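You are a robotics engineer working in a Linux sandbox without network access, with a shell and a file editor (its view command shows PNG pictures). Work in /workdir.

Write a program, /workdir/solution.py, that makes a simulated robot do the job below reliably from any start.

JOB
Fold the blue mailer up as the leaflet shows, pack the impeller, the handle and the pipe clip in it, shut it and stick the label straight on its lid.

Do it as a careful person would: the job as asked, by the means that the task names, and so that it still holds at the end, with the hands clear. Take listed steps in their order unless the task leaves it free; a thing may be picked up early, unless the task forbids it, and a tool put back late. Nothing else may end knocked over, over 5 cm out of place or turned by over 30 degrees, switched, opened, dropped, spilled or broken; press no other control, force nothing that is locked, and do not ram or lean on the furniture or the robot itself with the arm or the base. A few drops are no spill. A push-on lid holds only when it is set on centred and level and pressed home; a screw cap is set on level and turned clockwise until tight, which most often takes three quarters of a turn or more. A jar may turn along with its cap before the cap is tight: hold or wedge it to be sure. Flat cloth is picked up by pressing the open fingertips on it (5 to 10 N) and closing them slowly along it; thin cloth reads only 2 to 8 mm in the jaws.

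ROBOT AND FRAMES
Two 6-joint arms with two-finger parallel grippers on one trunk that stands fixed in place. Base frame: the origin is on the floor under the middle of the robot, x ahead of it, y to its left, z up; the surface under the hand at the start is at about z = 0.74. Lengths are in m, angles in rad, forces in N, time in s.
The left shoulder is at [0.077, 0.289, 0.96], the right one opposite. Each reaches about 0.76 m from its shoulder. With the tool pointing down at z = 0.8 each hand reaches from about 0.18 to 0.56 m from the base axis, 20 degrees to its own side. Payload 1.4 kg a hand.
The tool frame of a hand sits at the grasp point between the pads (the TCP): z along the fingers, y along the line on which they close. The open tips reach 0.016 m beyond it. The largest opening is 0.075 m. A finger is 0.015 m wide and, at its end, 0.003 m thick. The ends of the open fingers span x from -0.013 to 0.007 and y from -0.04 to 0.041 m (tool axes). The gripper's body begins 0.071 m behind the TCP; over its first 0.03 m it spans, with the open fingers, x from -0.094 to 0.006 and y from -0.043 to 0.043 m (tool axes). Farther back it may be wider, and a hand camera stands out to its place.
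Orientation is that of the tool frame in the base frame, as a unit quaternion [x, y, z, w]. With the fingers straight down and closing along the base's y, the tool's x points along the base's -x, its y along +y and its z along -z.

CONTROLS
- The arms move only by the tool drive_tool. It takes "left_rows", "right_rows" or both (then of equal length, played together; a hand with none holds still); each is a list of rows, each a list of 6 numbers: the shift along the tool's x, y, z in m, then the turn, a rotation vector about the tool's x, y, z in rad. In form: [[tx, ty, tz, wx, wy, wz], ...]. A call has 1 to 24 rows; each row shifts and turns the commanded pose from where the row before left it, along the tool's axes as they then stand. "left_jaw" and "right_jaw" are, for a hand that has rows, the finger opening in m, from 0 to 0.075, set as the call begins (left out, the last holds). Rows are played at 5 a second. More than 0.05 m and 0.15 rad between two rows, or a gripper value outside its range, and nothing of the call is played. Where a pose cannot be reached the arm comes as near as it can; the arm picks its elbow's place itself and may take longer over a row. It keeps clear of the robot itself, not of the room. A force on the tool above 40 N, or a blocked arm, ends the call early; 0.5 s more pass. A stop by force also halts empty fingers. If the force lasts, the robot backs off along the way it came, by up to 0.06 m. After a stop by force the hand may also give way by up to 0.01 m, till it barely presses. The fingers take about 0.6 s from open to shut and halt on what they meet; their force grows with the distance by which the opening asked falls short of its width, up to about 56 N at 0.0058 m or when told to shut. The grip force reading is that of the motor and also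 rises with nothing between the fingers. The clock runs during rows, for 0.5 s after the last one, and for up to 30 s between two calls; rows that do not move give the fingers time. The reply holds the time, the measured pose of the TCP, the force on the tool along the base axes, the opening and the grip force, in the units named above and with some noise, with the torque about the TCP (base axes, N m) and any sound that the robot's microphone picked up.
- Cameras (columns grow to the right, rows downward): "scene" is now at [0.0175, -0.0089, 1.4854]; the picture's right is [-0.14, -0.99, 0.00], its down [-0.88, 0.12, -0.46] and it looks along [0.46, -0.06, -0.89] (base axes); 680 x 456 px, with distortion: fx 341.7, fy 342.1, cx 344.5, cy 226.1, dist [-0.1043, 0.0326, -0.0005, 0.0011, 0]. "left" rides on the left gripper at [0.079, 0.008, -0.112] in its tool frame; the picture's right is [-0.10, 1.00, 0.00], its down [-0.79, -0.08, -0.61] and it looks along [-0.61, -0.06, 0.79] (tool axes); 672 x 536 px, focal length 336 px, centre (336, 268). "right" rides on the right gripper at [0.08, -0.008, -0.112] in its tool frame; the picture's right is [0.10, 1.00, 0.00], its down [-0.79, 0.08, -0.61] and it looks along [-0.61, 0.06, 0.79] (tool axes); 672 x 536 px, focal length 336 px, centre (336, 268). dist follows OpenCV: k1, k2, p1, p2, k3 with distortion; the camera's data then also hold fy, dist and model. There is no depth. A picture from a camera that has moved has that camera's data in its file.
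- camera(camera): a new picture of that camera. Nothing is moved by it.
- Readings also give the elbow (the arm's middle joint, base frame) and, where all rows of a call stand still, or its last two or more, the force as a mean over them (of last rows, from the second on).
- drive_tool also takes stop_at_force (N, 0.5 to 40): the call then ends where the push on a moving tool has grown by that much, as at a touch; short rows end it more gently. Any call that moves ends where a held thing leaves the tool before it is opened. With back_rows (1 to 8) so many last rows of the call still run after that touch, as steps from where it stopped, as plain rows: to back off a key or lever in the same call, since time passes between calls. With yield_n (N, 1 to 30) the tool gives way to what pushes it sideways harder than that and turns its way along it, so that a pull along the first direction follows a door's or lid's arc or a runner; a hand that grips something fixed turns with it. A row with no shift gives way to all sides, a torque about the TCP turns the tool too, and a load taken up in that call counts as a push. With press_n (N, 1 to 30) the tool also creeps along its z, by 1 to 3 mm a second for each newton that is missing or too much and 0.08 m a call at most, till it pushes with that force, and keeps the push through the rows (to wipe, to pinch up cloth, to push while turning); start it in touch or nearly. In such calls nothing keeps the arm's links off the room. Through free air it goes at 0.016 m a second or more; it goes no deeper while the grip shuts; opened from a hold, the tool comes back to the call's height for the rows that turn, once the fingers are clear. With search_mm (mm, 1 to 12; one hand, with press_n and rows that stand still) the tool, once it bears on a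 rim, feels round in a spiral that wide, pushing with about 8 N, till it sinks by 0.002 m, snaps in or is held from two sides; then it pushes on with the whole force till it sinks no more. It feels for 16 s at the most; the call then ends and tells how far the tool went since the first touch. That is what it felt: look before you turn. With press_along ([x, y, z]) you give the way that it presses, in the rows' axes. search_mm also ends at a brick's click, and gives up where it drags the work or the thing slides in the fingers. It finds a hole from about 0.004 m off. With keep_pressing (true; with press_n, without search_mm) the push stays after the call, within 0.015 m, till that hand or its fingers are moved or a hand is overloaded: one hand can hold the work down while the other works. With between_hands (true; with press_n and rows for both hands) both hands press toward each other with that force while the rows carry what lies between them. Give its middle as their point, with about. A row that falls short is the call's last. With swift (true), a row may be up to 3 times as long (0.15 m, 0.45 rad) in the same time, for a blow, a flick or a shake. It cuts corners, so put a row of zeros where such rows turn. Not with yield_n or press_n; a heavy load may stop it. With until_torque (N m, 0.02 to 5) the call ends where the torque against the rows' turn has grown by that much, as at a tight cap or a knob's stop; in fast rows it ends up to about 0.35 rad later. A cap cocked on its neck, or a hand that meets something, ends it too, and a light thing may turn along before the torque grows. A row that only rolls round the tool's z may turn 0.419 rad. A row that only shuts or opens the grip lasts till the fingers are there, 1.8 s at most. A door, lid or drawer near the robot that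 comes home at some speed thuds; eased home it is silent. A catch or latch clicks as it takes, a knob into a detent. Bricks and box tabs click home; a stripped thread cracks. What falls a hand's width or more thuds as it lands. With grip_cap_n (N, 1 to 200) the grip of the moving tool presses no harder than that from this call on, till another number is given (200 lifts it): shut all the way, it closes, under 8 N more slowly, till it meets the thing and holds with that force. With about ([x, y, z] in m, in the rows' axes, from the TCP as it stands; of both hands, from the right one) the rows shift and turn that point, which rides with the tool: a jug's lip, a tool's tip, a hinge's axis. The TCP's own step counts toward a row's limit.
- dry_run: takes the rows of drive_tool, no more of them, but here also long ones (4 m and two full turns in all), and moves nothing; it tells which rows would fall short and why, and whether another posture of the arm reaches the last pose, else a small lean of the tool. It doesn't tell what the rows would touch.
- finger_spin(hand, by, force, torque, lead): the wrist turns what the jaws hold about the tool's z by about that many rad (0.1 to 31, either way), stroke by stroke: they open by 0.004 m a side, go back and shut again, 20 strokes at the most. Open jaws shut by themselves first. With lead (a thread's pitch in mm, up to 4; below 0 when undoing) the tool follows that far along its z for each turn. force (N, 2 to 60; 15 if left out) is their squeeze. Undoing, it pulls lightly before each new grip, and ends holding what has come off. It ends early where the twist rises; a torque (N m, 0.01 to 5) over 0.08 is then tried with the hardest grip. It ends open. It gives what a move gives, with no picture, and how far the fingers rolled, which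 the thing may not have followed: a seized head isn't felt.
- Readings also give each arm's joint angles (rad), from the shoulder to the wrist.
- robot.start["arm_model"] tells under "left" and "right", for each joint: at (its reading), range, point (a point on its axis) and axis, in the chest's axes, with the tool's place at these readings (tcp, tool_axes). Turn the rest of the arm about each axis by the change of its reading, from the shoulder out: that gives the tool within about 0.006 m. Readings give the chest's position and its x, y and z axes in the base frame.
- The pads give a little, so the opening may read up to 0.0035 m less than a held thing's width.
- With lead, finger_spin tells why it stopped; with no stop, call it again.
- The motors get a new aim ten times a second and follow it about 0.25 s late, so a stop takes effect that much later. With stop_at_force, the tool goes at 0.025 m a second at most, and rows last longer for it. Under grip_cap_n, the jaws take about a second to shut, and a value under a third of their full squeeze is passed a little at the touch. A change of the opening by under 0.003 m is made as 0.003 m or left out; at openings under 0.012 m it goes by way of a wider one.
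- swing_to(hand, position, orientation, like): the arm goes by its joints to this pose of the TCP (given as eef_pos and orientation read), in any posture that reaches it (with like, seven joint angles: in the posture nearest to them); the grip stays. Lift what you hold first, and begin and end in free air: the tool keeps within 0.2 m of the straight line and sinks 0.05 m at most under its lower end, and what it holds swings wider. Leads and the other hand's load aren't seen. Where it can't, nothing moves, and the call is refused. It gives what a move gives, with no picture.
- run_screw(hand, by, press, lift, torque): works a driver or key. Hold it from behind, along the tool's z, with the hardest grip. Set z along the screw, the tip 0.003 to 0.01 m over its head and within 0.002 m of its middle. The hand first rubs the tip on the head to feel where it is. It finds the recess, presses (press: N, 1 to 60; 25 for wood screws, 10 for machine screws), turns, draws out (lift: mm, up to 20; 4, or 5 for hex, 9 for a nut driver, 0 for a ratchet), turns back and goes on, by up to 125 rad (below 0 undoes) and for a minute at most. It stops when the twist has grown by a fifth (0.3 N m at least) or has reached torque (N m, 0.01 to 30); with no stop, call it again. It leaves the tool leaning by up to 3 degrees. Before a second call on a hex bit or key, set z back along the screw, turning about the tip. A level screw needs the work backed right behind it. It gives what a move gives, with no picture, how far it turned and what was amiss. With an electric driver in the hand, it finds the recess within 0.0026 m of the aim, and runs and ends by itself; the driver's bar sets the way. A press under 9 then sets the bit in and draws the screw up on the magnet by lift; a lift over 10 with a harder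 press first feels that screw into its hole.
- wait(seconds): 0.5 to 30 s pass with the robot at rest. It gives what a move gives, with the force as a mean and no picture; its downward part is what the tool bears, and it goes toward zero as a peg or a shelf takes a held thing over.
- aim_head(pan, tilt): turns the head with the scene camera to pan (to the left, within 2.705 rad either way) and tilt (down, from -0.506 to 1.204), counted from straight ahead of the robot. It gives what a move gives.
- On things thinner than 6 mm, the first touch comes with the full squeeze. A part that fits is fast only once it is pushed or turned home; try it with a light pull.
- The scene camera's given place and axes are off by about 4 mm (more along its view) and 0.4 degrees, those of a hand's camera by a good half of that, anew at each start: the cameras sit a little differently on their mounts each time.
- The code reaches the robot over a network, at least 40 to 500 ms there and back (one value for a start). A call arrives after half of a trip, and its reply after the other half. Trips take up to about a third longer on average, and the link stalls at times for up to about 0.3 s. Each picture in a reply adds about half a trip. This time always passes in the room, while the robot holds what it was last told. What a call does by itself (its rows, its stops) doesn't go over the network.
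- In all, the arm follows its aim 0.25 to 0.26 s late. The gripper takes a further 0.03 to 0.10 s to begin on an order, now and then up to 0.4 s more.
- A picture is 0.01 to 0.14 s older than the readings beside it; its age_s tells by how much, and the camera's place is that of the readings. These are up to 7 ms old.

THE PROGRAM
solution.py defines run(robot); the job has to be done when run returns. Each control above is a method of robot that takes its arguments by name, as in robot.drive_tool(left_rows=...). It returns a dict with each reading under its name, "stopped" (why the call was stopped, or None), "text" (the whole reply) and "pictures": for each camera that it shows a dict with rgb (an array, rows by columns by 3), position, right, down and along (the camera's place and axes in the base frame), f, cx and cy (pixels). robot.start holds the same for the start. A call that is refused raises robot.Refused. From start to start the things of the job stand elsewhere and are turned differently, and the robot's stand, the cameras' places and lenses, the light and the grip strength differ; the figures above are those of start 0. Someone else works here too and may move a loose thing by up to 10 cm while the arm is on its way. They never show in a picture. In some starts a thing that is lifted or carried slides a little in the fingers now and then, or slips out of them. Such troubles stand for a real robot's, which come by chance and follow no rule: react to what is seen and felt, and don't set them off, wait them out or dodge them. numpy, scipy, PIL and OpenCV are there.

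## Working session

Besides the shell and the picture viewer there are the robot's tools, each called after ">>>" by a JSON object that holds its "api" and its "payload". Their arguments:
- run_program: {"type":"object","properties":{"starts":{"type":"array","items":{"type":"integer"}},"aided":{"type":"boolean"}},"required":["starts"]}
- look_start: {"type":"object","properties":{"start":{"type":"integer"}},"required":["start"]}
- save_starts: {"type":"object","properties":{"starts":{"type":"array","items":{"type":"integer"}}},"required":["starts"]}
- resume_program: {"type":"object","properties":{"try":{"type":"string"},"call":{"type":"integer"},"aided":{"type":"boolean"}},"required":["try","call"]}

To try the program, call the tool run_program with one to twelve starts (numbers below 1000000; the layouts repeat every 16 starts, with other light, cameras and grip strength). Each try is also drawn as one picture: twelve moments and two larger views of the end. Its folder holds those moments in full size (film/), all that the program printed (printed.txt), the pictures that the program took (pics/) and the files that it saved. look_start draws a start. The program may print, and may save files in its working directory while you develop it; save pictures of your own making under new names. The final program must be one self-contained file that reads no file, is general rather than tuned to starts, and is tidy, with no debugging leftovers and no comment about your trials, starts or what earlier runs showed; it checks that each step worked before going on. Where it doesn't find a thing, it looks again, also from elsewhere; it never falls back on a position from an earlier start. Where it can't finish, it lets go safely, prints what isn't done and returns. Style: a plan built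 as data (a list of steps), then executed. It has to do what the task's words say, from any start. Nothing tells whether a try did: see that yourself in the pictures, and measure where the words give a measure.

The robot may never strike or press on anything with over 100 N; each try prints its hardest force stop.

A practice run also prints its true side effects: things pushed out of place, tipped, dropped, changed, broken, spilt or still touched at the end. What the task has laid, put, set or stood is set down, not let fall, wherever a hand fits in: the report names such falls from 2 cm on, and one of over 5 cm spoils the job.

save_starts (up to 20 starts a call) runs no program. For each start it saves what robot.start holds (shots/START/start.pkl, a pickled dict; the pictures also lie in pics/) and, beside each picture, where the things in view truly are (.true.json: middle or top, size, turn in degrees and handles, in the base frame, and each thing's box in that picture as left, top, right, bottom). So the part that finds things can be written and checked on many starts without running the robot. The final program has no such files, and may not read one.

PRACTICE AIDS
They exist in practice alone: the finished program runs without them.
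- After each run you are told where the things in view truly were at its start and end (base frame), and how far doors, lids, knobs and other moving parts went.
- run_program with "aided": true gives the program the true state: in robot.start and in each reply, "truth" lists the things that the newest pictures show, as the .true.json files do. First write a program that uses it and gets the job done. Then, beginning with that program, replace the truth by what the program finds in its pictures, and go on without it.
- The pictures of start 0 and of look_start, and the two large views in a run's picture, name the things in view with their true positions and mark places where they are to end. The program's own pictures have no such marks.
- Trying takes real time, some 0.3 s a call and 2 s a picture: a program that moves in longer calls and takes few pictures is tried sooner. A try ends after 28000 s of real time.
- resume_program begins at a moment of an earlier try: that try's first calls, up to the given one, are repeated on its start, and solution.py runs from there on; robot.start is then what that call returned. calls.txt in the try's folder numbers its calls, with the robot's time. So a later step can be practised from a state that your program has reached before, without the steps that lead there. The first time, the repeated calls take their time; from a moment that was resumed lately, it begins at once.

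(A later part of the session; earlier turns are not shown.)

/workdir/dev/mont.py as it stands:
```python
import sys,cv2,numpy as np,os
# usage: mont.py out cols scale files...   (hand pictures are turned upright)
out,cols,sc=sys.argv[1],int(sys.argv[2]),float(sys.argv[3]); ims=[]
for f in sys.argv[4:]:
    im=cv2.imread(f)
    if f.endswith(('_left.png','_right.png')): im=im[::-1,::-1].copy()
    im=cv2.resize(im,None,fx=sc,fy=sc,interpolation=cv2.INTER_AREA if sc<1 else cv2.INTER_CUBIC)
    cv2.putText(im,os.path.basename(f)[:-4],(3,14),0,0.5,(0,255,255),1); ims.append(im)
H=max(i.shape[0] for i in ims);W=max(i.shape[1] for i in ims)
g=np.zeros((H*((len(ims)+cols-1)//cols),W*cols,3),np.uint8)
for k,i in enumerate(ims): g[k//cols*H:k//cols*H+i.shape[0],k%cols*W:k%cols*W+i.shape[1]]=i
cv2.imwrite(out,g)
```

```bash
cd /workdir/src; cat f_fold.py; cat x/x4.py x/com.py z_dev.py
```

```text
# ---------------------------------------------------------------- folding

UP = np.array([0, 0, 1.0])
ELASTIC, KEPT = 13, 0.63
YIELD = {"front": 0.14, "back": 0.14, "lid": 0.13, "tuck": 0.12}


def settles(top):
    """The angle that a crease keeps after it was held at top degrees."""
    return max(0, KEPT * (top - ELASTIC))


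def raised(target, mm):
    return pose(UP * mm * MM) @ target


def park(rig, hand):
    rig.move(hand, pose((0.28, SIGN[hand] * 0.36, 0.97), aim(hand)), step=40, swing=8)


def hold(rig, hand, x, y, attitude, jaw=0, force=24, sighted=True):
    """Press the card to the table."""
    def place(z):
        return rig.spot(hand, x, y, z, *attitude)

    rig.move(hand, [place(130), place(45)], jaw=jaw)
    if sighted:
        rig.look(hand)
    rig.move(hand, place(10), settle=1)
    rig.move(hand, place(3), step=3, force=-4 * UP)
    rig.move(hand, place(3), force=-force * UP)
    rig.mailer.shaken(1.5, 0.5)
    rig.show("hold", hand)


def let_go(rig, hand, rise=100):
    here = rig.arms[hand].goal
    rig.move(hand, here, force=-4 * UP)
    rig.move(hand, raised(here, 12), step=4)
    rig.move(hand, raised(here, rise))
    rig.mailer.shaken(2, 0.7)


class Arc:
    """The way of a fingertip round a crease: x, y on the flat blank, off mm outside the card."""

    def __init__(self, rig, hand, name, x, y, off, attitude):
        self.rig, self.hand, self.name, self.attitude = rig, hand, name, attitude
        self.local = np.array([x, y, -off]) * MM
        panel = PANELS[name]
        self.out = np.cross(UP, panel.axis)
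        self.radius = (self.local - panel.point) @ self.out
        self.bias = np.zeros(3)

    def place(self, degrees, beyond=0):
        point = carry(self.rig.mailer.posed(self.name, degrees), self.local + self.out * beyond * MM)
        return pose(point + self.bias, self.rig.mailer.frame[:3, :3] @ aim(self.hand, *self.attitude(degrees)))

    def push(self, degrees, inward=0):
        axes = self.rig.mailer.posed(self.name, degrees)[:3, :3]
        torque = YIELD.get(self.name, 0.045) * np.clip(degrees / ELASTIC, 0, 1)
        return axes @ (UP * torque / self.radius - self.out * inward)

    def polar(self):
        """How far the fingertip is beyond its place (mm), and the crease's angle that it stands for."""
        tip = carry(inverse(self.rig.mailer.posed(self.name, 0)), self.rig.arms[self.hand].tip[:3, 3] - self.bias)
        tip -= PANELS[self.name].point
        angle = (np.arctan2(tip[2], tip @ self.out) - np.arctan2(self.local[2], self.radius)) / DEG
        return (np.hypot(tip[2], tip @ self.out) - np.hypot(self.local[2], self.radius)) / MM, (angle + 90) % 360 - 90

    def follow(self, start, top, inward=0, stride=22):
        """Push the panel round to top degrees, making up for the arm's give on the way."""
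        shift, aimed, now = np.zeros(3), start, start
        for _ in range(int((top - start) / stride) + 7):
            angles = np.linspace(aimed, min(top, now + np.clip(0.6 * (top - now), 5, stride)), 5)[1:]
            aimed = angles[-1]
            self.rig.move(self.hand, [pose(shift) @ self.place(a) for a in angles], step=6,
                          force=[self.push(a, inward) for a in angles])
            miss = (self.place(aimed) - self.rig.arms[self.hand].tip)[:3, 3]
            if inward:
                radial = self.rig.mailer.posed(self.name, aimed)[:3, :3] @ self.out
                miss -= radial * (miss @ radial)
            shift = np.clip(shift + 0.7 * miss, -0.025, 0.025)
            beyond, now = self.polar()
            self.rig.mailer.expect(self.name, now, 8)
            if VERBOSE: self.rig.call('camera',camera=self.hand); self.rig.show(f"   arc {aimed:.0f} now {now:.0f} b{beyond:.0f}", self.hand)
            if now > top - 1.5 or beyond < -12:
                break
        self.rig.show(f"  arc {aimed:.0f} now {now:.0f} b{beyond:.0f} shift{shift*1e3}", self.hand)
        return now

    def back_to(self, start, end):
        angles = np.linspace(start, end, 2 + int(abs(start - end) / 8))[1:]
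        self.rig.mailer.expect(self.name, max(end, settles(start)), 8)
        self.rig.move(self.hand, [self.place(a) for a in angles], step=10)


VERBOSE = 0


def prise(rig, hand, name, x, y, attitude, scoop, push, top=40):
    """Lift a flat flap by pressing on its edge, so that it stays a little off the table.

    It ends with the fingertip before the gap, in the attitude for going under the flap."""
    arc = Arc(rig, hand, name, x, y, 0, lambda degrees: attitude)
    under = Arc(rig, hand, name, x, y, 0, lambda degrees: scoop)
    for attempt in range(4):
        rig.move(hand, [raised(arc.place(0, 10), 70), raised(arc.place(0, 10), 20)], jaw=0, settle=1)
        rig.look(hand)
        rig.move(hand, raised(arc.place(0, 7), 5), settle=2)
        rig.move(hand, raised(arc.place(0, 7), -1), step=2, force=-2 * UP)
        ramp = np.linspace(0.15, 1, 7)
        rig.move(hand, [raised(arc.place(0, 7 - 9 * k), -1) for k in ramp],
                 force=[arc.push(0, push * k) - 2 * UP for k in ramp])
        arc.bias = (rig.arms[hand].tip - arc.place(0))[:3, 3] + UP * 1.5 * MM
        rig.show("edge", hand)
        reached = arc.follow(0, top, push, 12)
        arc.bias = np.zeros(3)
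        rig.wait(2)
        rig.move(hand, [arc.place(reached - 3, 16), raised(under.place(0, 12), 25)], step=7, settle=1)
        rig.mailer.shaken(2, 1)
        kept = rig.measure(name, settles(reached - 4), -2, 45, hand, "scene")
        if kept is not None and kept > 8:
            return
    raise Trouble(f"the {name} flap doesn't come off the table")


def set_crease(rig, arc, start, goal, spare, *cameras):
    """Overbend a crease, a little more each time, until it rests at goal degrees or up to spare less."""
    top = (goal - 2) / KEPT + ELASTIC
    for _ in range(5):
        reached = arc.follow(start, top)
        rig.wait(6)
        start = settles(reached) - 24
        arc.back_to(reached, start)
        rig.mailer.shaken(2, 1)
        kept = rig.measure(arc.name, settles(reached), start, 110, *cameras)
        if kept is None:
            kept = settles(reached)
        if kept > goal - spare:
            return
        top = min(172, reached + (goal - kept) / KEPT)
        start = min(start, kept - 8)
    raise Trouble(f"the {arc.name} springs back to {kept:.0f} degrees")


def lift_back(rig, hand, press=3.5):
    """Get the back wall and the lid off the table by the friction of a fingertip on the tuck flap's edge."""
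    s, arm = SIGN[hand], rig.arms[hand]
    arc = Arc(rig, hand, "back", 252, s * 72.6, 0, lambda a: (0, 24, 8))
    outward = rig.along(0, s, 0)

    def beside(gap, height):
        return pose((outward * gap + UP * height) * MM) @ arc.place(0)

    rig.move(hand, [beside(12, 70), beside(12, 22)], jaw=0, settle=1)
    rig.look(hand)
    rig.move(hand, beside(9, 7), settle=2)
    rig.move(hand, beside(9, 0), step=2, force=-2 * UP)
    ramp = np.linspace(0.15, 1, 7)
    rig.move(hand, [beside(9 - 9 * k, 0) for k in ramp], force=[-outward * press * k - 2 * UP for k in ramp])
    arc.bias = (arm.tip - arc.place(0))[:3, 3]
    rig.call("camera", camera=hand); rig.show("edge", hand)
    for a, b in ((0, 2), (2, 6), (6, 14), (14, 24), (24, 38)):
        angles = np.linspace(a, b, 5)[1:]
        rig.move(hand, [arc.place(a) for a in angles], step=6, force=[arc.push(a) - outward * press for a in angles])
        rig.call("camera", camera=hand); rig.show(f"up {b} {np.round(arc.polar(),1)}", hand)
    rig.wait(3)
    arc.bias = np.zeros(3)
    rig.move(hand, [arc.place(26), pose(outward * 25 * MM) @ arc.place(22)], force=[-outward * press, 0 * UP], step=10)
    rig.mailer.shaken(3, 1.5)
    rig.mailer.expect("lid", 0, 2)
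    kept = rig.measure("back", 15, 0, 40, "scene", hand)
    if kept is None or kept < 8:
        raise Trouble("the back wall doesn't come off the table")


def raise_back(rig, hand):
    """Push the back wall upright and beyond, holding the blank outside the way of the lid."""
    def attitude(a):
        return np.interp(a, [50, 90], [0, 12]), np.interp(a, [30, 70], [10, 0]), np.interp(a, [45, 100, 150], [77, 68, 45])

    other, arc = OTHER[hand], Arc(rig, hand, "back", 170, SIGN[hand] * 52, 6, attitude)
    reached = arc.follow(40, 88, stride=30)
    arc.back_to(reached, 30)
    let_go(rig, other, 50)
    hold(rig, other, 10, 145, (0, 10, 25))
    set_crease(rig, arc, 40, 89, 4, "scene", hand)
    rig.move(hand, rig.spot(hand, 120, 180, 120, 0, 10, 65))
    rig.move(hand, rig.spot(hand, 20, 210, 190, 0, 10, 30))
    let_go(rig, other, 110)


def grip_place(hand, y, radius, lean):
    """The fingertips' pose on the flat front wall, for a grip from its free edge."""
    return pose(np.array([-56.5 - radius, SIGN[hand] * y, 0]) * MM, about("y", -90) @ aim(hand, 90, lean))


def swing_front(rig, hand, grip, start, end, press=3):
    """Turn the gripped front wall about its crease, the table bearing the base."""
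    angles = np.linspace(start, end, 2 + int(abs(end - start) / 8))[1:]
    rig.move(hand, [rig.mailer.posed("front", a) @ grip for a in angles], force=-press * UP, step=10)
    rig.mailer.expect("front", end, 3)


def raise_front(rig, hand):
    """Rock the blank back by its lid, take the front wall out of the air and fold it on the table."""
    other, back = OTHER[hand], rig.mailer.angle("back")
    lid = Arc(rig, other, "back", 222, SIGN[other] * 10, -5, lambda a: (35, 45, -20))
    grip = grip_place(hand, 45, 36, 32)
    fork = pose(rig.along(-12, 0, 15) * MM) @ rig.mailer.posed("front", 58) @ grip
    rig.move(other, [raised(lid.place(back + 24), 10), lid.place(back + 7)], settle=1)
    rig.move(hand, [pose(rig.along(-32, -SIGN[other] * 20, 50) * MM) @ fork, pose(rig.along(-32, 0, 12) * MM) @ fork], jaw=56, settle=1)
    rig.look(hand)
    rig.move(other, [lid.place(back - a, -a / 4) for a in (0, 10, 20, 30, 40)], step=7)
    rig.call("camera", camera=hand); rig.show("tipped", other)
    rig.move(hand, fork, step=8, settle=1)
    rig.call("camera", camera=hand); rig.show("fork", hand)
    rig.move(hand, fork, jaw=18)
    rig.move(other, [lid.place(back - a) for a in (30, 15, 0, -12)], step=12)
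    rig.move(hand, fork, jaw=0, rest=4)
    rig.call("camera", camera=hand); rig.show("shut", hand)
    rig.move(other, rig.spot(other, 40, 210, 200, 0, 10, 30))
    rig.move(hand, rig.mailer.posed("front", 58) @ grip, force=-3 * UP, step=5)
    rig.call("camera", camera=hand); rig.show("down", hand)
    swing_front(rig, hand, grip, 58, 102)
    rig.wait(5)
    rig.call("camera", camera="scene"); rig.show("over", hand)
    swing_front(rig, hand, grip, 102, 60, 1)
    rig.move(hand, rig.arms[hand].goal, jaw=30, rest=3)
    rig.mailer.shaken(10, 4)
    rig.mailer.expect("back", back - 10, 6)
    rig.measure("front", 55, 35, 80, "scene", hand)


def hold_front(rig, hand, y=25, lean=35):
    """Take the front wall by its faces and hold it upright on the table."""
    grip, start = grip_place(hand, y, 38, lean), max(58, rig.mailer.angle("front"))

    def place(back):
        return rig.mailer.posed("front", start) @ grip @ pose((0, 0, -back * MM))

    rig.move(hand, place(55), jaw=40, settle=1)
    rig.look(hand)
    rig.move(hand, place(0), step=10, settle=1)
    rig.move(hand, place(0), jaw=0, rest=4)
    swing_front(rig, hand, grip, start, 90, 4)
    rig.mailer.shaken(4, 2)
    rig.mailer.expect("front", 90, 3)
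    rig.look(hand)
    rig.look("scene")
    rig.show("held", hand)


def fold_ear(rig, hand, wall):
    """Swing an ear into the box and on, until it rests along the side."""
    def attitude(b):
        if wall == "front":
            return np.interp(b, [0, 30], [75, 90]), 50, np.interp(b, [0, 30, 125, 150], [-12, 0, 0, 8])
        return np.interp(b, [30, 100], [0, -25]), np.interp(b, [30, 100], [7, 0]), np.interp(b, [30, 100], [54, 60])

    arc = Arc(rig, hand, f"{hand} {wall} ear", -92 if wall == "front" else 74, SIGN[hand] * 125, 6, attitude)
    x, z = (-76, 38) if wall == "front" else (84, 20)
    rig.mailer.expect(arc.name, 0, 4)
    rig.move(hand, [rig.spot(hand, x, 165, z + up, *attitude(0)) for up in (80, 15)], jaw=0, settle=1)
    rig.look(hand)
    rig.move(hand, rig.spot(hand, x, 124, z, *attitude(0)), step=10, settle=1)
    if wall == "back":
        rig.mailer.expect("back", 80, 8)
    set_crease(rig, arc, -10, 87, 7, hand, "scene")
    rig.move(hand, [raised(arc.place(55, 30), 10), raised(arc.place(55, 45), 60)])


def bear_down(rig, hand, force):
    rig.move(hand, rig.arms[hand].goal, force=-force * UP)


def right_back(rig, hand, top):
    """Tip the back wall forward as far as its ears allow, so that it stays upright."""
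    arc = Arc(rig, hand, "back", 108, SIGN[hand] * 72, 6, lambda a: (5, 12, 73))
    start = min(rig.mailer.angle("back"), 72) - 18
    rig.move(hand, [pose(rig.along(0, SIGN[hand] * 105, 50) * MM) @ arc.place(start), pose(rig.along(0, SIGN[hand] * 60, 0) * MM) @ arc.place(start)], jaw=0, settle=1)
    rig.look(hand)
    rig.move(hand, arc.place(start), step=12)
    bear_down(rig, OTHER[hand], 15)
    arc.follow(start, top)
    rig.wait(2)
    arc.back_to(top, 60)
    bear_down(rig, OTHER[hand], 4)
    rig.move(hand, pose(rig.along(0, SIGN[hand] * 105, 10) * MM) @ arc.place(60))
    rig.mailer.shaken(2, 1)
    rig.mailer.expect("lid", -3, 3)
    rig.measure("back", top - 10, 68, 92, "scene", hand)


def astride(rig, hand, y, z, jaw, side):
    """The pose that has the outer of the two fingertips at y, z beside the box."""
    place = rig.spot(hand, np.interp(z, [20, 55], [20, -4]), y, z, 0, np.interp(z, [20, 55], [43, 36]), side)
    return place @ pose((0, -SIGN[hand] * jaw / 2 * MM, 0))


def wipe_wall(rig, hand, stations):
    """With the outer finger backing the outer wall, wipe the inner wall down and against it."""
    shift, arm = np.zeros(3), rig.arms[hand]
    for z, jaw, side, inward in stations:
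        target = astride(rig, hand, 91, z, jaw, side)
        try:
            rig.move(hand, pose(shift) @ target, step=4, swing=4, force=rig.along(0, -SIGN[hand] * inward, -inward), jaw=jaw)
        except Slipped:
            continue
        miss = (target - arm.tip)[:3, 3]
        shift += 0.6 * (miss - rig.along(0, 1, 0) * (miss @ rig.along(0, 1, 0)))
        rig.call("camera", camera=hand); rig.show(f"stroke {z} {jaw} {shift*1e3}", hand)


def leave_wall(rig, hand):
    rig.move(hand, astride(rig, hand, 104, 36, 50, 5), jaw=50, step=6)
    rig.move(hand, [astride(rig, hand, y, z, 75, side) for y, z, side in ((115, 56, 25), (145, 56, 50), (185, 90, 55))],
             jaw=75, step=12)
    rig.call("camera", camera=hand); rig.show(f"left", hand)


def curl_wall(rig, hand):
    """Raise a side's outer wall and roll its inner wall over the ears."""
    s, other, inner = SIGN[hand], OTHER[hand], hand + " inner"
    held, frame = rig.arms[other].goal, rig.mailer.frame

    def rolled(degrees):
        return frame @ pivot(np.array([0, -s * 0.137, 0]), (s * degrees * DEG, 0, 0)) @ inverse(frame) @ held

    def finger(total, jaw, lean, side):
        """The pose that has the inner finger on the inner wall, at total degrees from flat."""
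        curl = max(0, total - 90) / 2
        point = carry(rig.mailer.posed(inner, curl, curl, min(90, total)), np.array([-4, s * 203, -3]) * MM)
        axes = rig.mailer.frame[:3, :3] @ aim(hand, 0, lean, side)
        return pose(point + axes[:, 1] * s * (jaw / 2 + 2) * MM, axes)

    rig.move(hand, rig.spot(hand, 0, 250, 50, 0, 15, 64), jaw=0, settle=1)
    rig.look(hand)
    rig.move(other, [rolled(6), rolled(12), rolled(18)], force=-2 * UP, swing=3)
    rig.move(hand, rig.spot(hand, 0, 185, 46, 0, 15, 64), step=12)
    rig.move(other, [rolled(12), rolled(6), held], force=-4 * UP, swing=3)
    rig.mailer.shaken(3, 1)
    rig.move(hand, [finger(a, 0, lean, side) for a, lean, side in ((35, 15, 64), (50, 20, 64), (70, 30, 60), (88, 36, 55))],
             step=9, force=rig.along(0, -s * 0.7, 0.5))
    rig.call("camera", camera=hand); rig.show("up", hand)
    rig.move(hand, finger(100, 60, 36, 52), jaw=60, step=10)
    rig.move(hand, [finger(130, 60, 36, 45), finger(158, 60, 36, 36)], step=6, force=rig.along(0, -s * 1.5, -1))


def come_astride(rig, hand):
    """Take a wall that is already curled between the open fingers, and stand it up."""
    rig.move(hand, astride(rig, hand, 185, 75, 75, 58), jaw=75, settle=1)
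    rig.look(hand)
    rig.move(hand, [astride(rig, hand, y, z, 75, side) for y, z, side in ((145, 42, 58), (115, 52, 48), (91, 56, 36))], step=8,
             force=[rig.along(0, -SIGN[hand] * f, 0) for f in (0, 1, 3)])
    rig.call("camera", camera=hand); rig.show(f"astride", hand)


WIPE = ((57, 48, 26, 4), (56, 38, 14, 4), (50, 34, 2, 4), (40, 32, 0, 3.5), (28, 30, 0, 3), (20, 30, 0, 2.5), (19, 30, 0, 2))


def firmly(rig, hand, target, **options):
    """A move during which the card may shift in the fingers."""
    for _ in range(3):
        try:
            return rig.move(hand, target, **options)
        except Slipped:
            continue


def lock_wall(rig, hand):
    """Pinch the inner wall to the outer one, then press the ridge with the palm until the tabs click."""
    arm = rig.arms[hand]
    clicks = rig.clicks
    firmly(rig, hand, arm.tip, jaw=0, grip_cap_n=32, force=rig.along(0, -SIGN[hand], 1), rest=9)
    rig.call("camera", camera=hand); rig.show(f"close", hand)
    seat = raised(arm.tip, -6)
    for down in (3, 10, 16, 22, 28):
        firmly(rig, hand, seat, force=-down * UP, contact=PALM, rest=5)
        rig.call("camera", camera=hand); rig.show(f"drag {down}", hand)
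        if rig.clicks >= clicks + 2:
            break
    firmly(rig, hand, arm.tip, grip_cap_n=200, jaw=30)
    leave_wall(rig, hand)
    if rig.clicks == clicks:
        raise Trouble(f"the tabs of the {hand} wall didn't click")
def seed(rig):
    rig.call('camera',camera='scene'); rig.reseed()
def off(rig):
    for n,a in (('left front ear',89),('left back ear',92),('back',69)): rig.mailer.expect(n,a,1.5)
    rig.move('left',rig.spot('left',-20,170,110,90,40,0))
DEV=[(init,),(slide,0.33,0.02,0),(hold,'right',30,25,(90,12,-38),0,28),(lift_back,'left'),(stop,),(raise_back,'left'),(stop,),(raise_front,'right'),(hold_front,'right'),(fold_ear,'left','back'),(fold_ear,'left','front'),(right_back,'left',89),(curl_wall,'left'),(wipe_wall,'left',WIPE),(lock_wall,'left'),(stop,)]
def init(rig):
    rig.reseed(True)
    for h in HANDS: park(rig,h)
    rig.look('scene')
def both(rig,targets,forces,n,jaw=None):
    rig.play({h:rig.arms[h].commands(targets[h],[np.array(forces[h],float)]*len(targets[h])) for h in targets},2,{})
def slide(rig,x,y,yaw,pts=((0,125),(0,-125))):
    F0=rig.mailer.x[:3].copy(); F1=np.array([x,y,yaw*DEG]); P=dict(zip(HANDS,pts)); R={h:aim(h,75,12,0) for h in HANDS}
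    def at(h,t,z=3):
        f=F0+(F1-F0)*t; return pose(carry(pose((*f[:2],TABLE),turn((0,0,f[2]))),np.array([*P[h],z])*MM),R[h])
    for h in HANDS:
        rig.move(h,[at(h,0,120),at(h,0,50)],jaw=0); rig.look(h); rig.move(h,at(h,0,10),settle=1); rig.move(h,at(h,0),step=3,force=(0,0,-8))
    n=int(max(np.linalg.norm((at(h,1)-at(h,0))[:3,3]) for h in HANDS)/0.008)+2
    pull={h:np.r_[3*(at(h,1)-at(h,0))[:2,3]/np.linalg.norm((at(h,1)-at(h,0))[:2,3]),-8] for h in HANDS}
    start={h:(rig.arms[h].tip-at(h,0))[:3,3]*(1,1,0) for h in HANDS}; rig.show('start',*HANDS)
    both(rig,{h:[pose(start[h])@at(h,t) for t in np.linspace(0,1,n)[1:]] for h in HANDS},pull,n); rig.show('slid',*HANDS)
    shift=dict(start)
    for _ in range(1):
        err={h:((at(h,1)-rig.arms[h].tip)[:3,3]+start[h])*(1,1,0) for h in HANDS}; shift={h:shift[h]+err[h] for h in HANDS}
        both(rig,{h:[pose(shift[h])@at(h,1)] for h in HANDS},pull,1); rig.show(f'slid',*HANDS)
    rig.mailer.x[:3]=F0+0.85*(F1-F0); rig.mailer.shaken(12,3)
    both(rig,{h:[rig.arms[h].tip] for h in HANDS},{h:(0,0,-3) for h in HANDS},1)
    both(rig,{h:[pose((0,0,z))@rig.arms[h].goal for z in(0.005,0.015,0.04,0.07,0.11,0.15)] for h in HANDS},{h:(0,0,0) for h in HANDS},1)
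    for h in HANDS: park(rig,h)
    rig.look('scene'); rig.show('placed')
# ---- dev harness
import pickle, traceback, zlib, base64, time
np.set_printoptions(precision=1, suppress=True, linewidth=200)
TN={'front wall':'front','back wall':'back','lid':'lid','tuck flap':'tuck'}
for _s in HANDS: TN.update({f'{_s} outer wall':f'{_s} outer',f'{_s} wall top':f'{_s} top',f'{_s} inner wall':f'{_s} inner',f'{_s} front ear':f'{_s} front ear',f'{_s} back ear':f'{_s} back ear',f'{_s} lid wing':f'{_s} wing'})
def short(n): return ''.join(w[0] for w in n.split()) if ' ' in n else n
class DevRig(Rig):
    seed=False; clicks=0
    def __init__(s,robot):
        super().__init__(robot); s.truth={}; s.n=0; s.t=0; s.fresh={}; s.note(robot.start)
    def note(s,r):
        s.t=r.get('t',s.t)
        if r.get('truth'): s.fresh={}
        for t in r.get('truth',[]):
            s.truth[t['name']]=t
            if t['name'][12:] in TN and 'now' in t: s.fresh[TN[t['name'][12:]]]=t['now']
        x=[l for l in r['text'].split('\n') if not l.startswith(('left_','right_','chest','head','t:','taken')) and 'joints allow' not in l]
        if x or r['stopped']: print('  !!',s.n,r['stopped'],str(x)[:250])
    def call(s,control,**a):
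        r=super().call(control,**a); s.n+=1; s.note(r)
        if control=='camera': s.pic=r['pictures'][a['camera']]
        return r
    def state(rig): return dict(arms={h:rig.arms[h].__dict__ for h in HANDS},mailer={n:v for n,v in rig.mailer.__dict__.items() if n!='arms'},rig={n:v for n,v in rig.__dict__.items() if n not in('robot','pic','arms','mailer')})
    def reseed(s,pos=False):
        m=s.truth['blue mailer']; k=s.mailer
        d=np.r_[m['centre'][:2],(m['yaw']+90)*DEG]-k.x[:3]
        if pos or np.abs(d[:2]).max()>0.012 or abs(d[2])>3*DEG: k.x[:3]+=d; k.shaken(4,1.5)
        for n,a in s.fresh.items(): k.expect(n,a,1.5)
    def picture(s,c):
        if s.seed: s.reseed()
        v=super().picture(c); s.view=None
        pickle.dump((c,s.pic,s.state(),s.fresh),open(f'look{s.n:03d}.pkl','wb'))
        return v
    def look(s,c):
        t0=s.arms[c].tip if c in HANDS else None; f0=s.mailer.frame
        i,ok=super().look(c)
        if t0 is not None and (ok.sum()<0.75*len(i) or np.linalg.norm(((inverse(s.mailer.frame)@s.arms[c].tip)-(inverse(f0)@t0))[:3,3])>0.005): print(f'  look{s.n} {c} {ok.sum()}/{len(i)} d',((inverse(s.mailer.frame)@s.arms[c].tip)-(inverse(f0)@t0))[:3,3]*1000)
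        return i,ok
    def measure(s,name,likely,*a):
        r=super().measure(name,likely,*a); s.show(f"  measure {name} likely {likely:.0f} -> {'None' if r is None else '%.1f+-%.1f'%(r,s.mailer.doubt(name))} true {s.fresh.get(name,'?')} est({s.mailer.x[0]*1e3:.0f},{s.mailer.x[1]*1e3:.0f},{s.mailer.x[2]/DEG:.0f})"); return r
    def show(s,tag,*hs):
        o=f'{tag} #{s.n} '
        for h in hs: o+=f"{h[0]}:{s.where(h)} F{np.round(s.arms[h].force@s.mailer.frame[:3,:3]).astype(int)} j{s.arms[h].jaw*1000:.1f}/{getattr(s.arms[h],'squeeze',0):.0f} "
        m=s.truth.get('blue mailer')
        if m: o+=f"box({m['centre'][0]*1000:.0f},{m['centre'][1]*1000:.0f},{m['yaw']+90:.0f}{',t%d'%m['tilt'] if m['tilt'] else ''}) "+' '.join(f'{short(n)}={a:.0f}' for n,a in sorted(s.fresh.items()) if abs(a)>1.5)
        print(o)
def restore(st,robot=None):
    rig=DevRig.__new__(DevRig); rig.robot=robot
    rig.arms={h:Arm.__new__(Arm) for h in HANDS}; rig.mailer=Tracker.__new__(Tracker)
    for h in HANDS: rig.arms[h].__dict__.update(st['arms'][h])
    rig.mailer.__dict__.update(st['mailer'],arms=rig.arms); rig.__dict__.update(st['rig'])
    rig.mailer.seen_at={h:v if type(v) is tuple else (v,rig.arms[h].load) for h,v in rig.mailer.seen_at.items()}; return rig
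def run(robot):
    k0=0
    if RESUME:
        k0,st=pickle.loads(zlib.decompress(base64.b64decode(RESUME))); rig=restore(st,robot)
    else: rig=DevRig(robot)
    if type(robot).__name__=='Mock': robot.attach(rig)
    try:
        for k,(f,*a) in list(enumerate(DEV))[k0:]:
            print('==',k,f.__name__,*a,f'@{rig.n} t={rig.t}')
            rig.stage=k; pickle.dump((k,rig.state()),open(f'ck{k}.pkl','wb'))
            if f is stop: break
            f(rig,*a)
    except Exception as e: print('EXC',repr(e),[(f.name,f.lineno) for f in traceback.extract_tb(e.__traceback__)][1:])
def stop(rig): pass
```

>>> {"api": "run_program", "payload": {"starts": [11], "aided": true}}

```text
start 11: the program ran to its end; ended at 91 s after 47 calls; force stops 0; side effects: wp mailer is still touched; picture: runs/064_start11/film.png
truly, at the start (base frame, m): blue mailer middle [0.256, 0.042, 0.741], turned -98.0 degrees; impeller middle [0.341, 0.363, 0.748], turned -130.0 degrees; blue mailer inside top [0.26, 0.042, 0.743], turned -98.0 degrees; handle middle [0.527, 0.298, 0.748], turned 97.0 degrees; pipe clip middle [0.423, 0.427, 0.748], turned 170.0 degrees; label middle [0.232, -0.3, 0.815], turned -119.0 degrees; label feeder middle [0.264, -0.319, 0.777], turned -119.0 degrees; blue mailer right lid wing middle [0.419, -0.084, 0.741], turned to 0.0 degrees (shut 90.0, open 0.0); blue mailer right inner wall middle [0.228, -0.152, 0.741], turned to 0.0 degrees (shut 90.0, open 0.0); blue mailer right back ear middle [0.329, -0.079, 0.741], turned to 0.0 degrees (shut 90.0, open 0.0); blue mailer right wall top middle [0.234, -0.116, 0.741], turned to 0.0 degrees (shut 90.0, open 0.0); blue mailer right outer wall middle [0.239, -0.079, 0.741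], turned to -0.0 degrees (shut 90.0, open 0.0); blue mailer lid middle [0.434, 0.017, 0.741], turned to -0.0 degrees (shut 90.0, open 0.0); blue mailer tuck flap middle [0.518, 0.006, 0.741], turned to -0.0 degrees (shut 90.0, open 0.0); blue mailer back wall middle [0.346, 0.03, 0.741], turned to -0.0 degrees (shut 90.0, open 0.0); blue mailer left inner wall middle [0.283, 0.237, 0.741], turned to 0.0 degrees (shut 90.0, open 0.0)
truly, at the end (base frame, m): blue mailer middle [0.314, 0.023, 0.741], turned -92.0 degrees; impeller middle [0.341, 0.363, 0.748], turned -130.0 degrees; handle middle [0.527, 0.298, 0.748], turned 97.0 degrees; blue mailer back wall middle [0.405, 0.019, 0.741], turned to -0.0 degrees (shut 90.0, open 0.0); blue mailer right outer wall middle [0.309, -0.099, 0.742], turned to 0.0 degrees (shut 90.0, open 0.0); blue mailer left lid wing middle [0.497, 0.118, 0.742], turned to 0.0 degrees (shut 90.0, open 0.0); blue mailer right back ear middle [0.399, -0.091, 0.742], turned to 0.0 degrees (shut 90.0, open 0.0); blue mailer front wall middle [0.224, 0.027, 0.742], turned to 0.0 degrees (shut 90.0, open 0.0); blue mailer tuck flap middle [0.578, 0.012, 0.742], turned to -0.0 degrees (shut 90.0, open 0.0); blue mailer right front ear middle [0.221, -0.083, 0.742], turned to 0.0 degrees (shut 90.0, open 0.0); blue mailer lid middle [0.493, 0.016, 0.742], turned to 0.2 degrees (shut 90.0, open 0.0); blue mailer left outer wall middle [0.319, 0.145, 0.742], turned to 0.0 degrees (shut 90.0, open 0.0); blue mailer left back ear middle [0.407, 0.129, 0.742], turned to 0.0 degrees (shut 90.0, open 0.0); blue mailer right inner wall middle [0.306, -0.173, 0.742], turned to -0.0 degrees (shut 90.0, open 0.0); blue mailer right lid wing middle [0.489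, -0.086, 0.742], turned to 0.0 degrees (shut 90.0, open 0.0); blue mailer left front ear middle [0.229, 0.137, 0.742], turned to 0.0 degrees (shut 90.0, open 0.0)
truly, parts that move: blue mailer right lid wing turns from 90 (shut) to 0 (open) degrees: 0 at the start, 0 to 0 on the way, 0 at the end; blue mailer right inner wall turns from 90 (shut) to 0 (open) degrees: 0 at the start, 0 to 0 on the way, -0 at the end; blue mailer right back ear turns from 90 (shut) to 0 (open) degrees: 0 at the start, 0 to 0 on the way, 0 at the end; blue mailer right wall top turns from 90 (shut) to 0 (open) degrees: 0 at the start, 0 to 0.2 on the way, 0.2 at the end; blue mailer right outer wall turns from 90 (shut) to 0 (open) degrees: -0 at the start, -0 to -0 on the way, 0 at the end; blue mailer lid turns from 90 (shut) to 0 (open) degrees: -0 at the start, -0 to 0.2 on the way, 0.2 at the end; blue mailer tuck flap turns from 90 (shut) to 0 (open) degrees: -0 at the start, -0 to -0 on the way, -0 at the end; blue mailer back wall turns from 90 (shut) to 0 (open) degrees: -0 at the start, -0 to 0.1 on the way, -0 at the end
== 0 init @0 t=0.0
== 1 slide 0.33 0.02 0 @3 t=4.6
  look5 left 207/250 d [ 0.3 12.2  2.2]
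  look10 right 193/238 d [ 9.3 -5.9 -1.8]
start #13 l:[ -5.9 127.    4.2] F[-1  0 12] j0.0/42 r:[  -3.8 -133.3    2.7] F[ 0 -1 10] j0.0/38 box(256,42,-8) 
slid #14 l:[ 43.3 114.5   4.5] F[-6  1  9] j0.0/41 r:[  90.9 -149.     1.8] F[-5 -1  5] j0.0/37 box(312,24,-1) 
slid #15 l:[ 47.1 114.1   4.4] F[-8  1 11] j0.0/41 r:[  91.6 -148.2    2.3] F[2 2 5] j0.0/37 box(314,23,-2) 
placed #20 box(314,23,-2) 
== 2 hold right 30 25 (90, 12, -38) 0 28 @20 t=41.8
hold #26 r:[ 21.  -31.5  -6.8] F[-3  1 26] j0.0/37 box(314,23,-2) 
== 3 lift_back left @26 t=55.3
  look29 left 79/79 d [-1.2 -7.6 -1.5]
edge #34 l:[248.9  71.6   4.3] F[-4  4  2] j0.0/42 box(314,23,-2) 
up 2 [0.6 0.9] #36 l:[249.5  70.2   7.4] F[ 0  4 -3] j0.0/41 box(314,23,-2) 
up 6 [-0.4  6.1] #38 l:[247.4  48.8  24.8] F[-1 -1 -2] j0.0/41 box(314,23,-2) 
up 14 [-3.  13.9] #40 l:[240.3  49.9  50.4] F[ 8 -3 -1] j0.0/42 box(314,23,-2) 
up 24 [-4.  23.8] #42 l:[228.7  51.9  81.6] F[ 5 -1 -1] j0.0/42 box(314,23,-2) 
up 38 [-4.2 38.3] #44 l:[203.6  51.7 122.8] F[ 7 -2 -1] j0.0/42 box(314,23,-2) 
  measure back likely 15 -> 0.5+-1.0 true -0.0 est(314,25,-2) #47 box(314,23,-2) 
EXC Trouble("the back wall doesn't come off the table") [('lift_back', 817)]
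```

```bash
cd /workdir/src; cat mk.py mock.py sh.py
```

```text
#!/usr/bin/env python3
"mk.py exp.py [run stage]: build a dev solution, optionally resuming at a stage of an earlier run"
import sys,glob,zlib,base64,pickle,os,py_compile
os.chdir('/workdir/src'); s=''.join(open(f).read() for f in sorted(glob.glob('[a-y]_*.py')))+open('z_dev.py').read()+open('x/com.py').read()+open(sys.argv[1]).read()
r='None'
if len(sys.argv)>2:
    d=glob.glob(f'../runs/{int(sys.argv[2]):03d}_*')[0]; b=open(f'{d}/ck{sys.argv[3]}.pkl','rb').read(); r=repr(base64.b64encode(zlib.compress(b)))
    print('resume',os.path.basename(d),pickle.loads(b)[1]['rig']['n'])
open('../solution.py','w').write(s+f'\nRESUME={r}\n'); py_compile.compile('../solution.py',doraise=True)
"kinematic stand-in for the robot: catches exceptions, unreachable poses and keep-clear hits. usage: mock.py start"
import sys,os,pickle,json,glob,io,contextlib
sys.path[:0]=['/workdir','/workdir/dev']; os.chdir('/workdir/dev'); import geo
os.makedirs('/tmp/mock',exist_ok=True); os.chdir('/tmp/mock')
import solution as S, numpy as np
import g2; os.chdir('/tmp/mock')
S.Tracker.find=lambda t,v,n,lo,hi:(t.expect(n,t.angle(n),0.5),99)[1]
class Mock:
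    class Refused(Exception): pass
    def __init__(s,n):
        s.start=pickle.load(open(f'/workdir/shots/{n}/start.pkl','rb')); t={}
        for f in glob.glob(f'/workdir/shots/{n}/pics/*.true.json'):
            j=json.load(open(f)); t.update({x['name']:x for x in(j if isinstance(j,list) else j['things'])})
        s.start['truth']=list(t.values()); s.said=set()
        s.X={h:S.inverse(S.Arm(h,s.start).chain(S.Arm(h,s.start).q)[0])@S.View(h,s.start['pictures'][h]).told for h in S.HANDS}
    def attach(s,rig):
        s.rig=rig; rig.seed=False; s.q={h:a.q for h,a in rig.arms.items()}; s.jaw={h:a.jaw for h,a in rig.arms.items()}
        cm=S.Arm.commands
        def commands(arm,path,forces,*x):
            q=arm.wanted; out=cm(arm,path,forces,*x); o=rig.arms[S.OTHER[arm.hand]]; B=geo.full(o.hand,o.goal,o.wanted,o.jaw)
            for M,qc in list(zip(path,out))[::2]+[(path[-1],out[-1])]:
                C=geo.full(arm.hand,arm.chain(qc)[0]@S.TIP,qc,arm.jaw); Bc=geo.full(o.hand,o.chain(o.sent)[0]@S.TIP,o.sent,o.jaw)
                q=arm.solve(M,q); A=geo.full(arm.hand,M,q,arm.jaw); l=geo.hand(arm.hand,arm.jaw)[1]; n=len(l)
                fr=rig.mailer.poses; hc=g2.handclear(arm.hand,M,s.jaw[arm.hand] if s.nj is None else s.nj,fr); hc.pop('plate'); hc.pop('table'); hc.update({'L'+k:d.min() for k,d in g2.pd(fr,A[n:]).items()})
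                for k,v,lim in(*[(k,v,0.003) for k,v in hc.items()],('cplate',geo.plate(C[:n,:3]).min(),0.010),('clink',(geo.plate(C[n:,:3])-C[n:,3]).min(),0.018),('carm',geo.armarm(C[::2],Bc[::2]),0.015),('plate',geo.plate(A[:n,:3]).min(),0.008),('arm',geo.armarm(A[::2],B[::2]),0.015),('table',A[:n][l>1,2].min()-0.74,0.008),('joint',geo.margin(arm.hand,q)/10,0.007)):
                    if v<lim: s.warn(rig,arm.hand,k,v,M)
            return out
        S.Arm.commands=commands; mv=S.Rig.move
        def move(r,h,*a,**k):
            s.nj=k['jaw']/1000 if k.get('jaw') is not None else None; return mv(r,h,*a,**k)
        S.Rig.move=move
    nj=None; W={}
    def warn(s,rig,h,k,v,M):
        key=(rig.stage,h,k); p=S.carry(S.inverse(rig.mailer.frame),M[:3,3])*1e3; w=s.W.setdefault(key,[9,None,rig.n,rig.n]); w[3]=rig.n
        if v<w[0]: w[:2]=v,p
    def reply(s):
        r=dict(stopped=None,text='',t=0)
        for h,a in s.rig.arms.items():
            q=np.zeros(7); q[S.JOINTS]=s.q[h]; r.update({h+'_joint angles':q,h+'_eef_pos':a.chain(s.q[h])[0][:3,3],h+'_force':[0,0,0],h+'_gripper_width':s.jaw[h],h+'_grasp_force':0})
        return r
    def drive_tool(s,**k):
        for h in S.HANDS:
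            if h+'_rows' in k:
                R=np.array(k[h+'_rows']); assert len(R)<=24 and np.linalg.norm(R[:,:3],axis=1).max()<0.05 and np.linalg.norm(R[:,3:],axis=1).max()<0.15
                s.q[h]=s.rig.arms[h].wanted; s.jaw[h]=k.get(h+'_jaw',s.jaw[h])
        return s.reply()
    def wait(s,seconds): return s.reply()
    def aim_head(s,pan,tilt): return s.reply()
    def camera(s,camera):
        p=dict(s.start['pictures'][camera]); p['rgb']=p['rgb']*0+120
        if camera in S.HANDS:
            M=s.rig.arms[camera].chain(s.q[camera])[0]@s.X[camera]; p.update(position=M[:3,3],right=M[:3,0],down=M[:3,1],along=M[:3,2])
        return dict(stopped=None,text='',pictures={camera:p})
o=io.StringIO()
with contextlib.redirect_stdout(o): S.run(Mock(int(sys.argv[1])))
for l in o.getvalue().split('\n'):
    if l.startswith('EXC') or len(sys.argv)>2: print(l)
    elif l.startswith('=='):
        k=int(l.split()[1]); w=[f"{h[0]}:{n} {v[0]*1e3:.0f}@{v[2]}-{v[3]}({v[1][0]:.0f},{v[1][1]:.0f},{v[1][2]:.0f})" for (st,h,n),v in Mock.W.items() if st==k]
        print(l.split(' t=')[0][:50],*w)
#!/usr/bin/env python3
"sh.py run cols scale n...: montage of looks with the model's outline as it was before (red) and after (green) a refit"
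import sys,glob,pickle,cv2,numpy as np
sys.path.insert(0,'/workdir'); import solution as S
d=glob.glob(f'/workdir/runs/{int(sys.argv[1]):03d}_*')[0]; cols=int(sys.argv[2]); sc=float(sys.argv[3]); ims=[]
for n in sys.argv[4:]:
    plain=n.endswith('p'); n=int(n.rstrip('p')); c,pic,st,fresh=pickle.load(open(f'{d}/look{n:03d}.pkl','rb')); k=S.restore(st).mailer
    v=S.View(c,pic); k.prepare(v); im=cv2.resize(np.asarray(pic['rgb'])[:,:,::-1],None,fx=sc,fy=sc,interpolation=cv2.INTER_AREA if sc<1 else cv2.INTER_CUBIC)
    if not plain:
        for p in k.outline(v)[2]: cv2.circle(im,tuple(map(int,(p+0.5)*sc)),0,(0,0,255),-1)
        k.fit(v)
        for p in k.outline(v)[2]: cv2.circle(im,tuple(map(int,(p+0.5)*sc)),1,(0,255,0),-1)
    if c!='scene': im=im[::-1,::-1].copy()
    elif 0: pass
    cv2.putText(im,f'{n} {c}',(3,14),0,0.5,(0,255,255),1); ims.append(im)
H=max(i.shape[0] for i in ims);W=max(i.shape[1] for i in ims)
g=np.zeros((H*((len(ims)+cols-1)//cols),W*cols,3),np.uint8)
for k,i in enumerate(ims): g[k//cols*H:k//cols*H+i.shape[0],k%cols*W:k%cols*W+i.shape[1]]=i
cv2.imwrite('/tmp/m.png',g)
```

```bash
cd /workdir; ls runs/064_start11/pics | head -40; python3 dev/mont.py /tmp/m.png 3 0.8 runs/064_start11/pics/034_left.png runs/064_start11/pics/036_left.png runs/064_start11/pics/038_left.png
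```

```text
000_left.json
000_left.png
000_right.json
000_right.png
000_scene.json
000_scene.png
003_scene.json
003_scene.png
005_left.json
005_left.png
012_right.json
012_right.png
026_scene.json
026_scene.png
029_right.json
029_right.png
038_left.json
038_left.png
044_left.json
044_left.png
046_left.json
046_left.png
049_left.json
049_left.png
052_left.json
052_left.png
054_left.json
054_left.png
057_left.json
057_left.png
061_scene.json
061_scene.png[ WARN:0@0.057] global loadsave.cpp:275 findDecoder imread_('runs/064_start11/pics/034_left.png'): can't open/read file: check file path/integrity
Traceback (most recent call last):
  File "/workdir/dev/mont.py", line 6, in <module>
    if f.endswith(('_left.png','_right.png')): im=im[::-1,::-1].copy()
                                                  ~~^^^^^^^^^^^
TypeError: 'NoneType' object is not subscriptable
```

View /tmp/m.png

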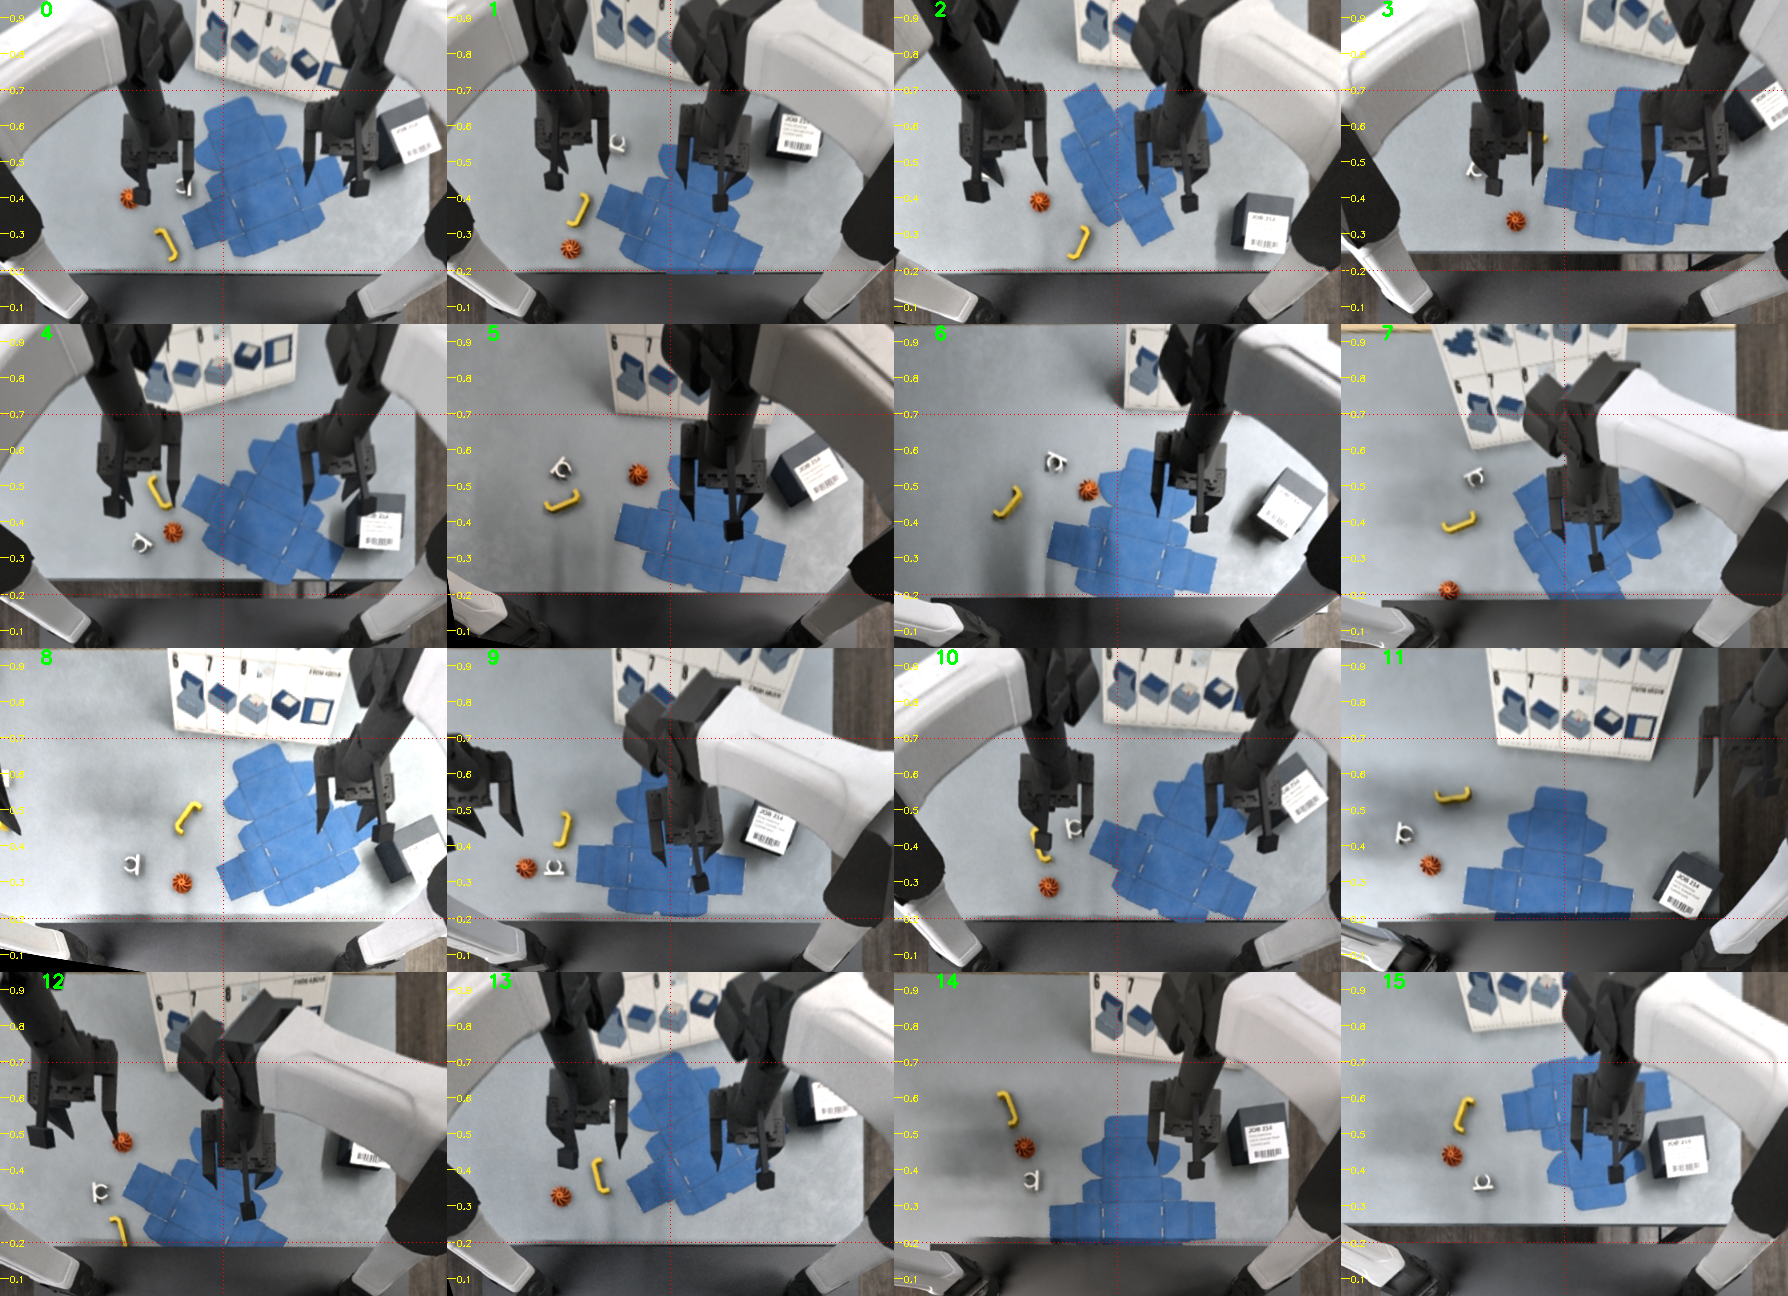

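```bash
cd /workdir; python3 dev/mont.py /tmp/m.png 3 0.8 runs/064_start11/pics/044_left.png runs/064_start11/pics/046_left.png runs/064_start11/pics/049_left.png
```

```text
(no output)
```

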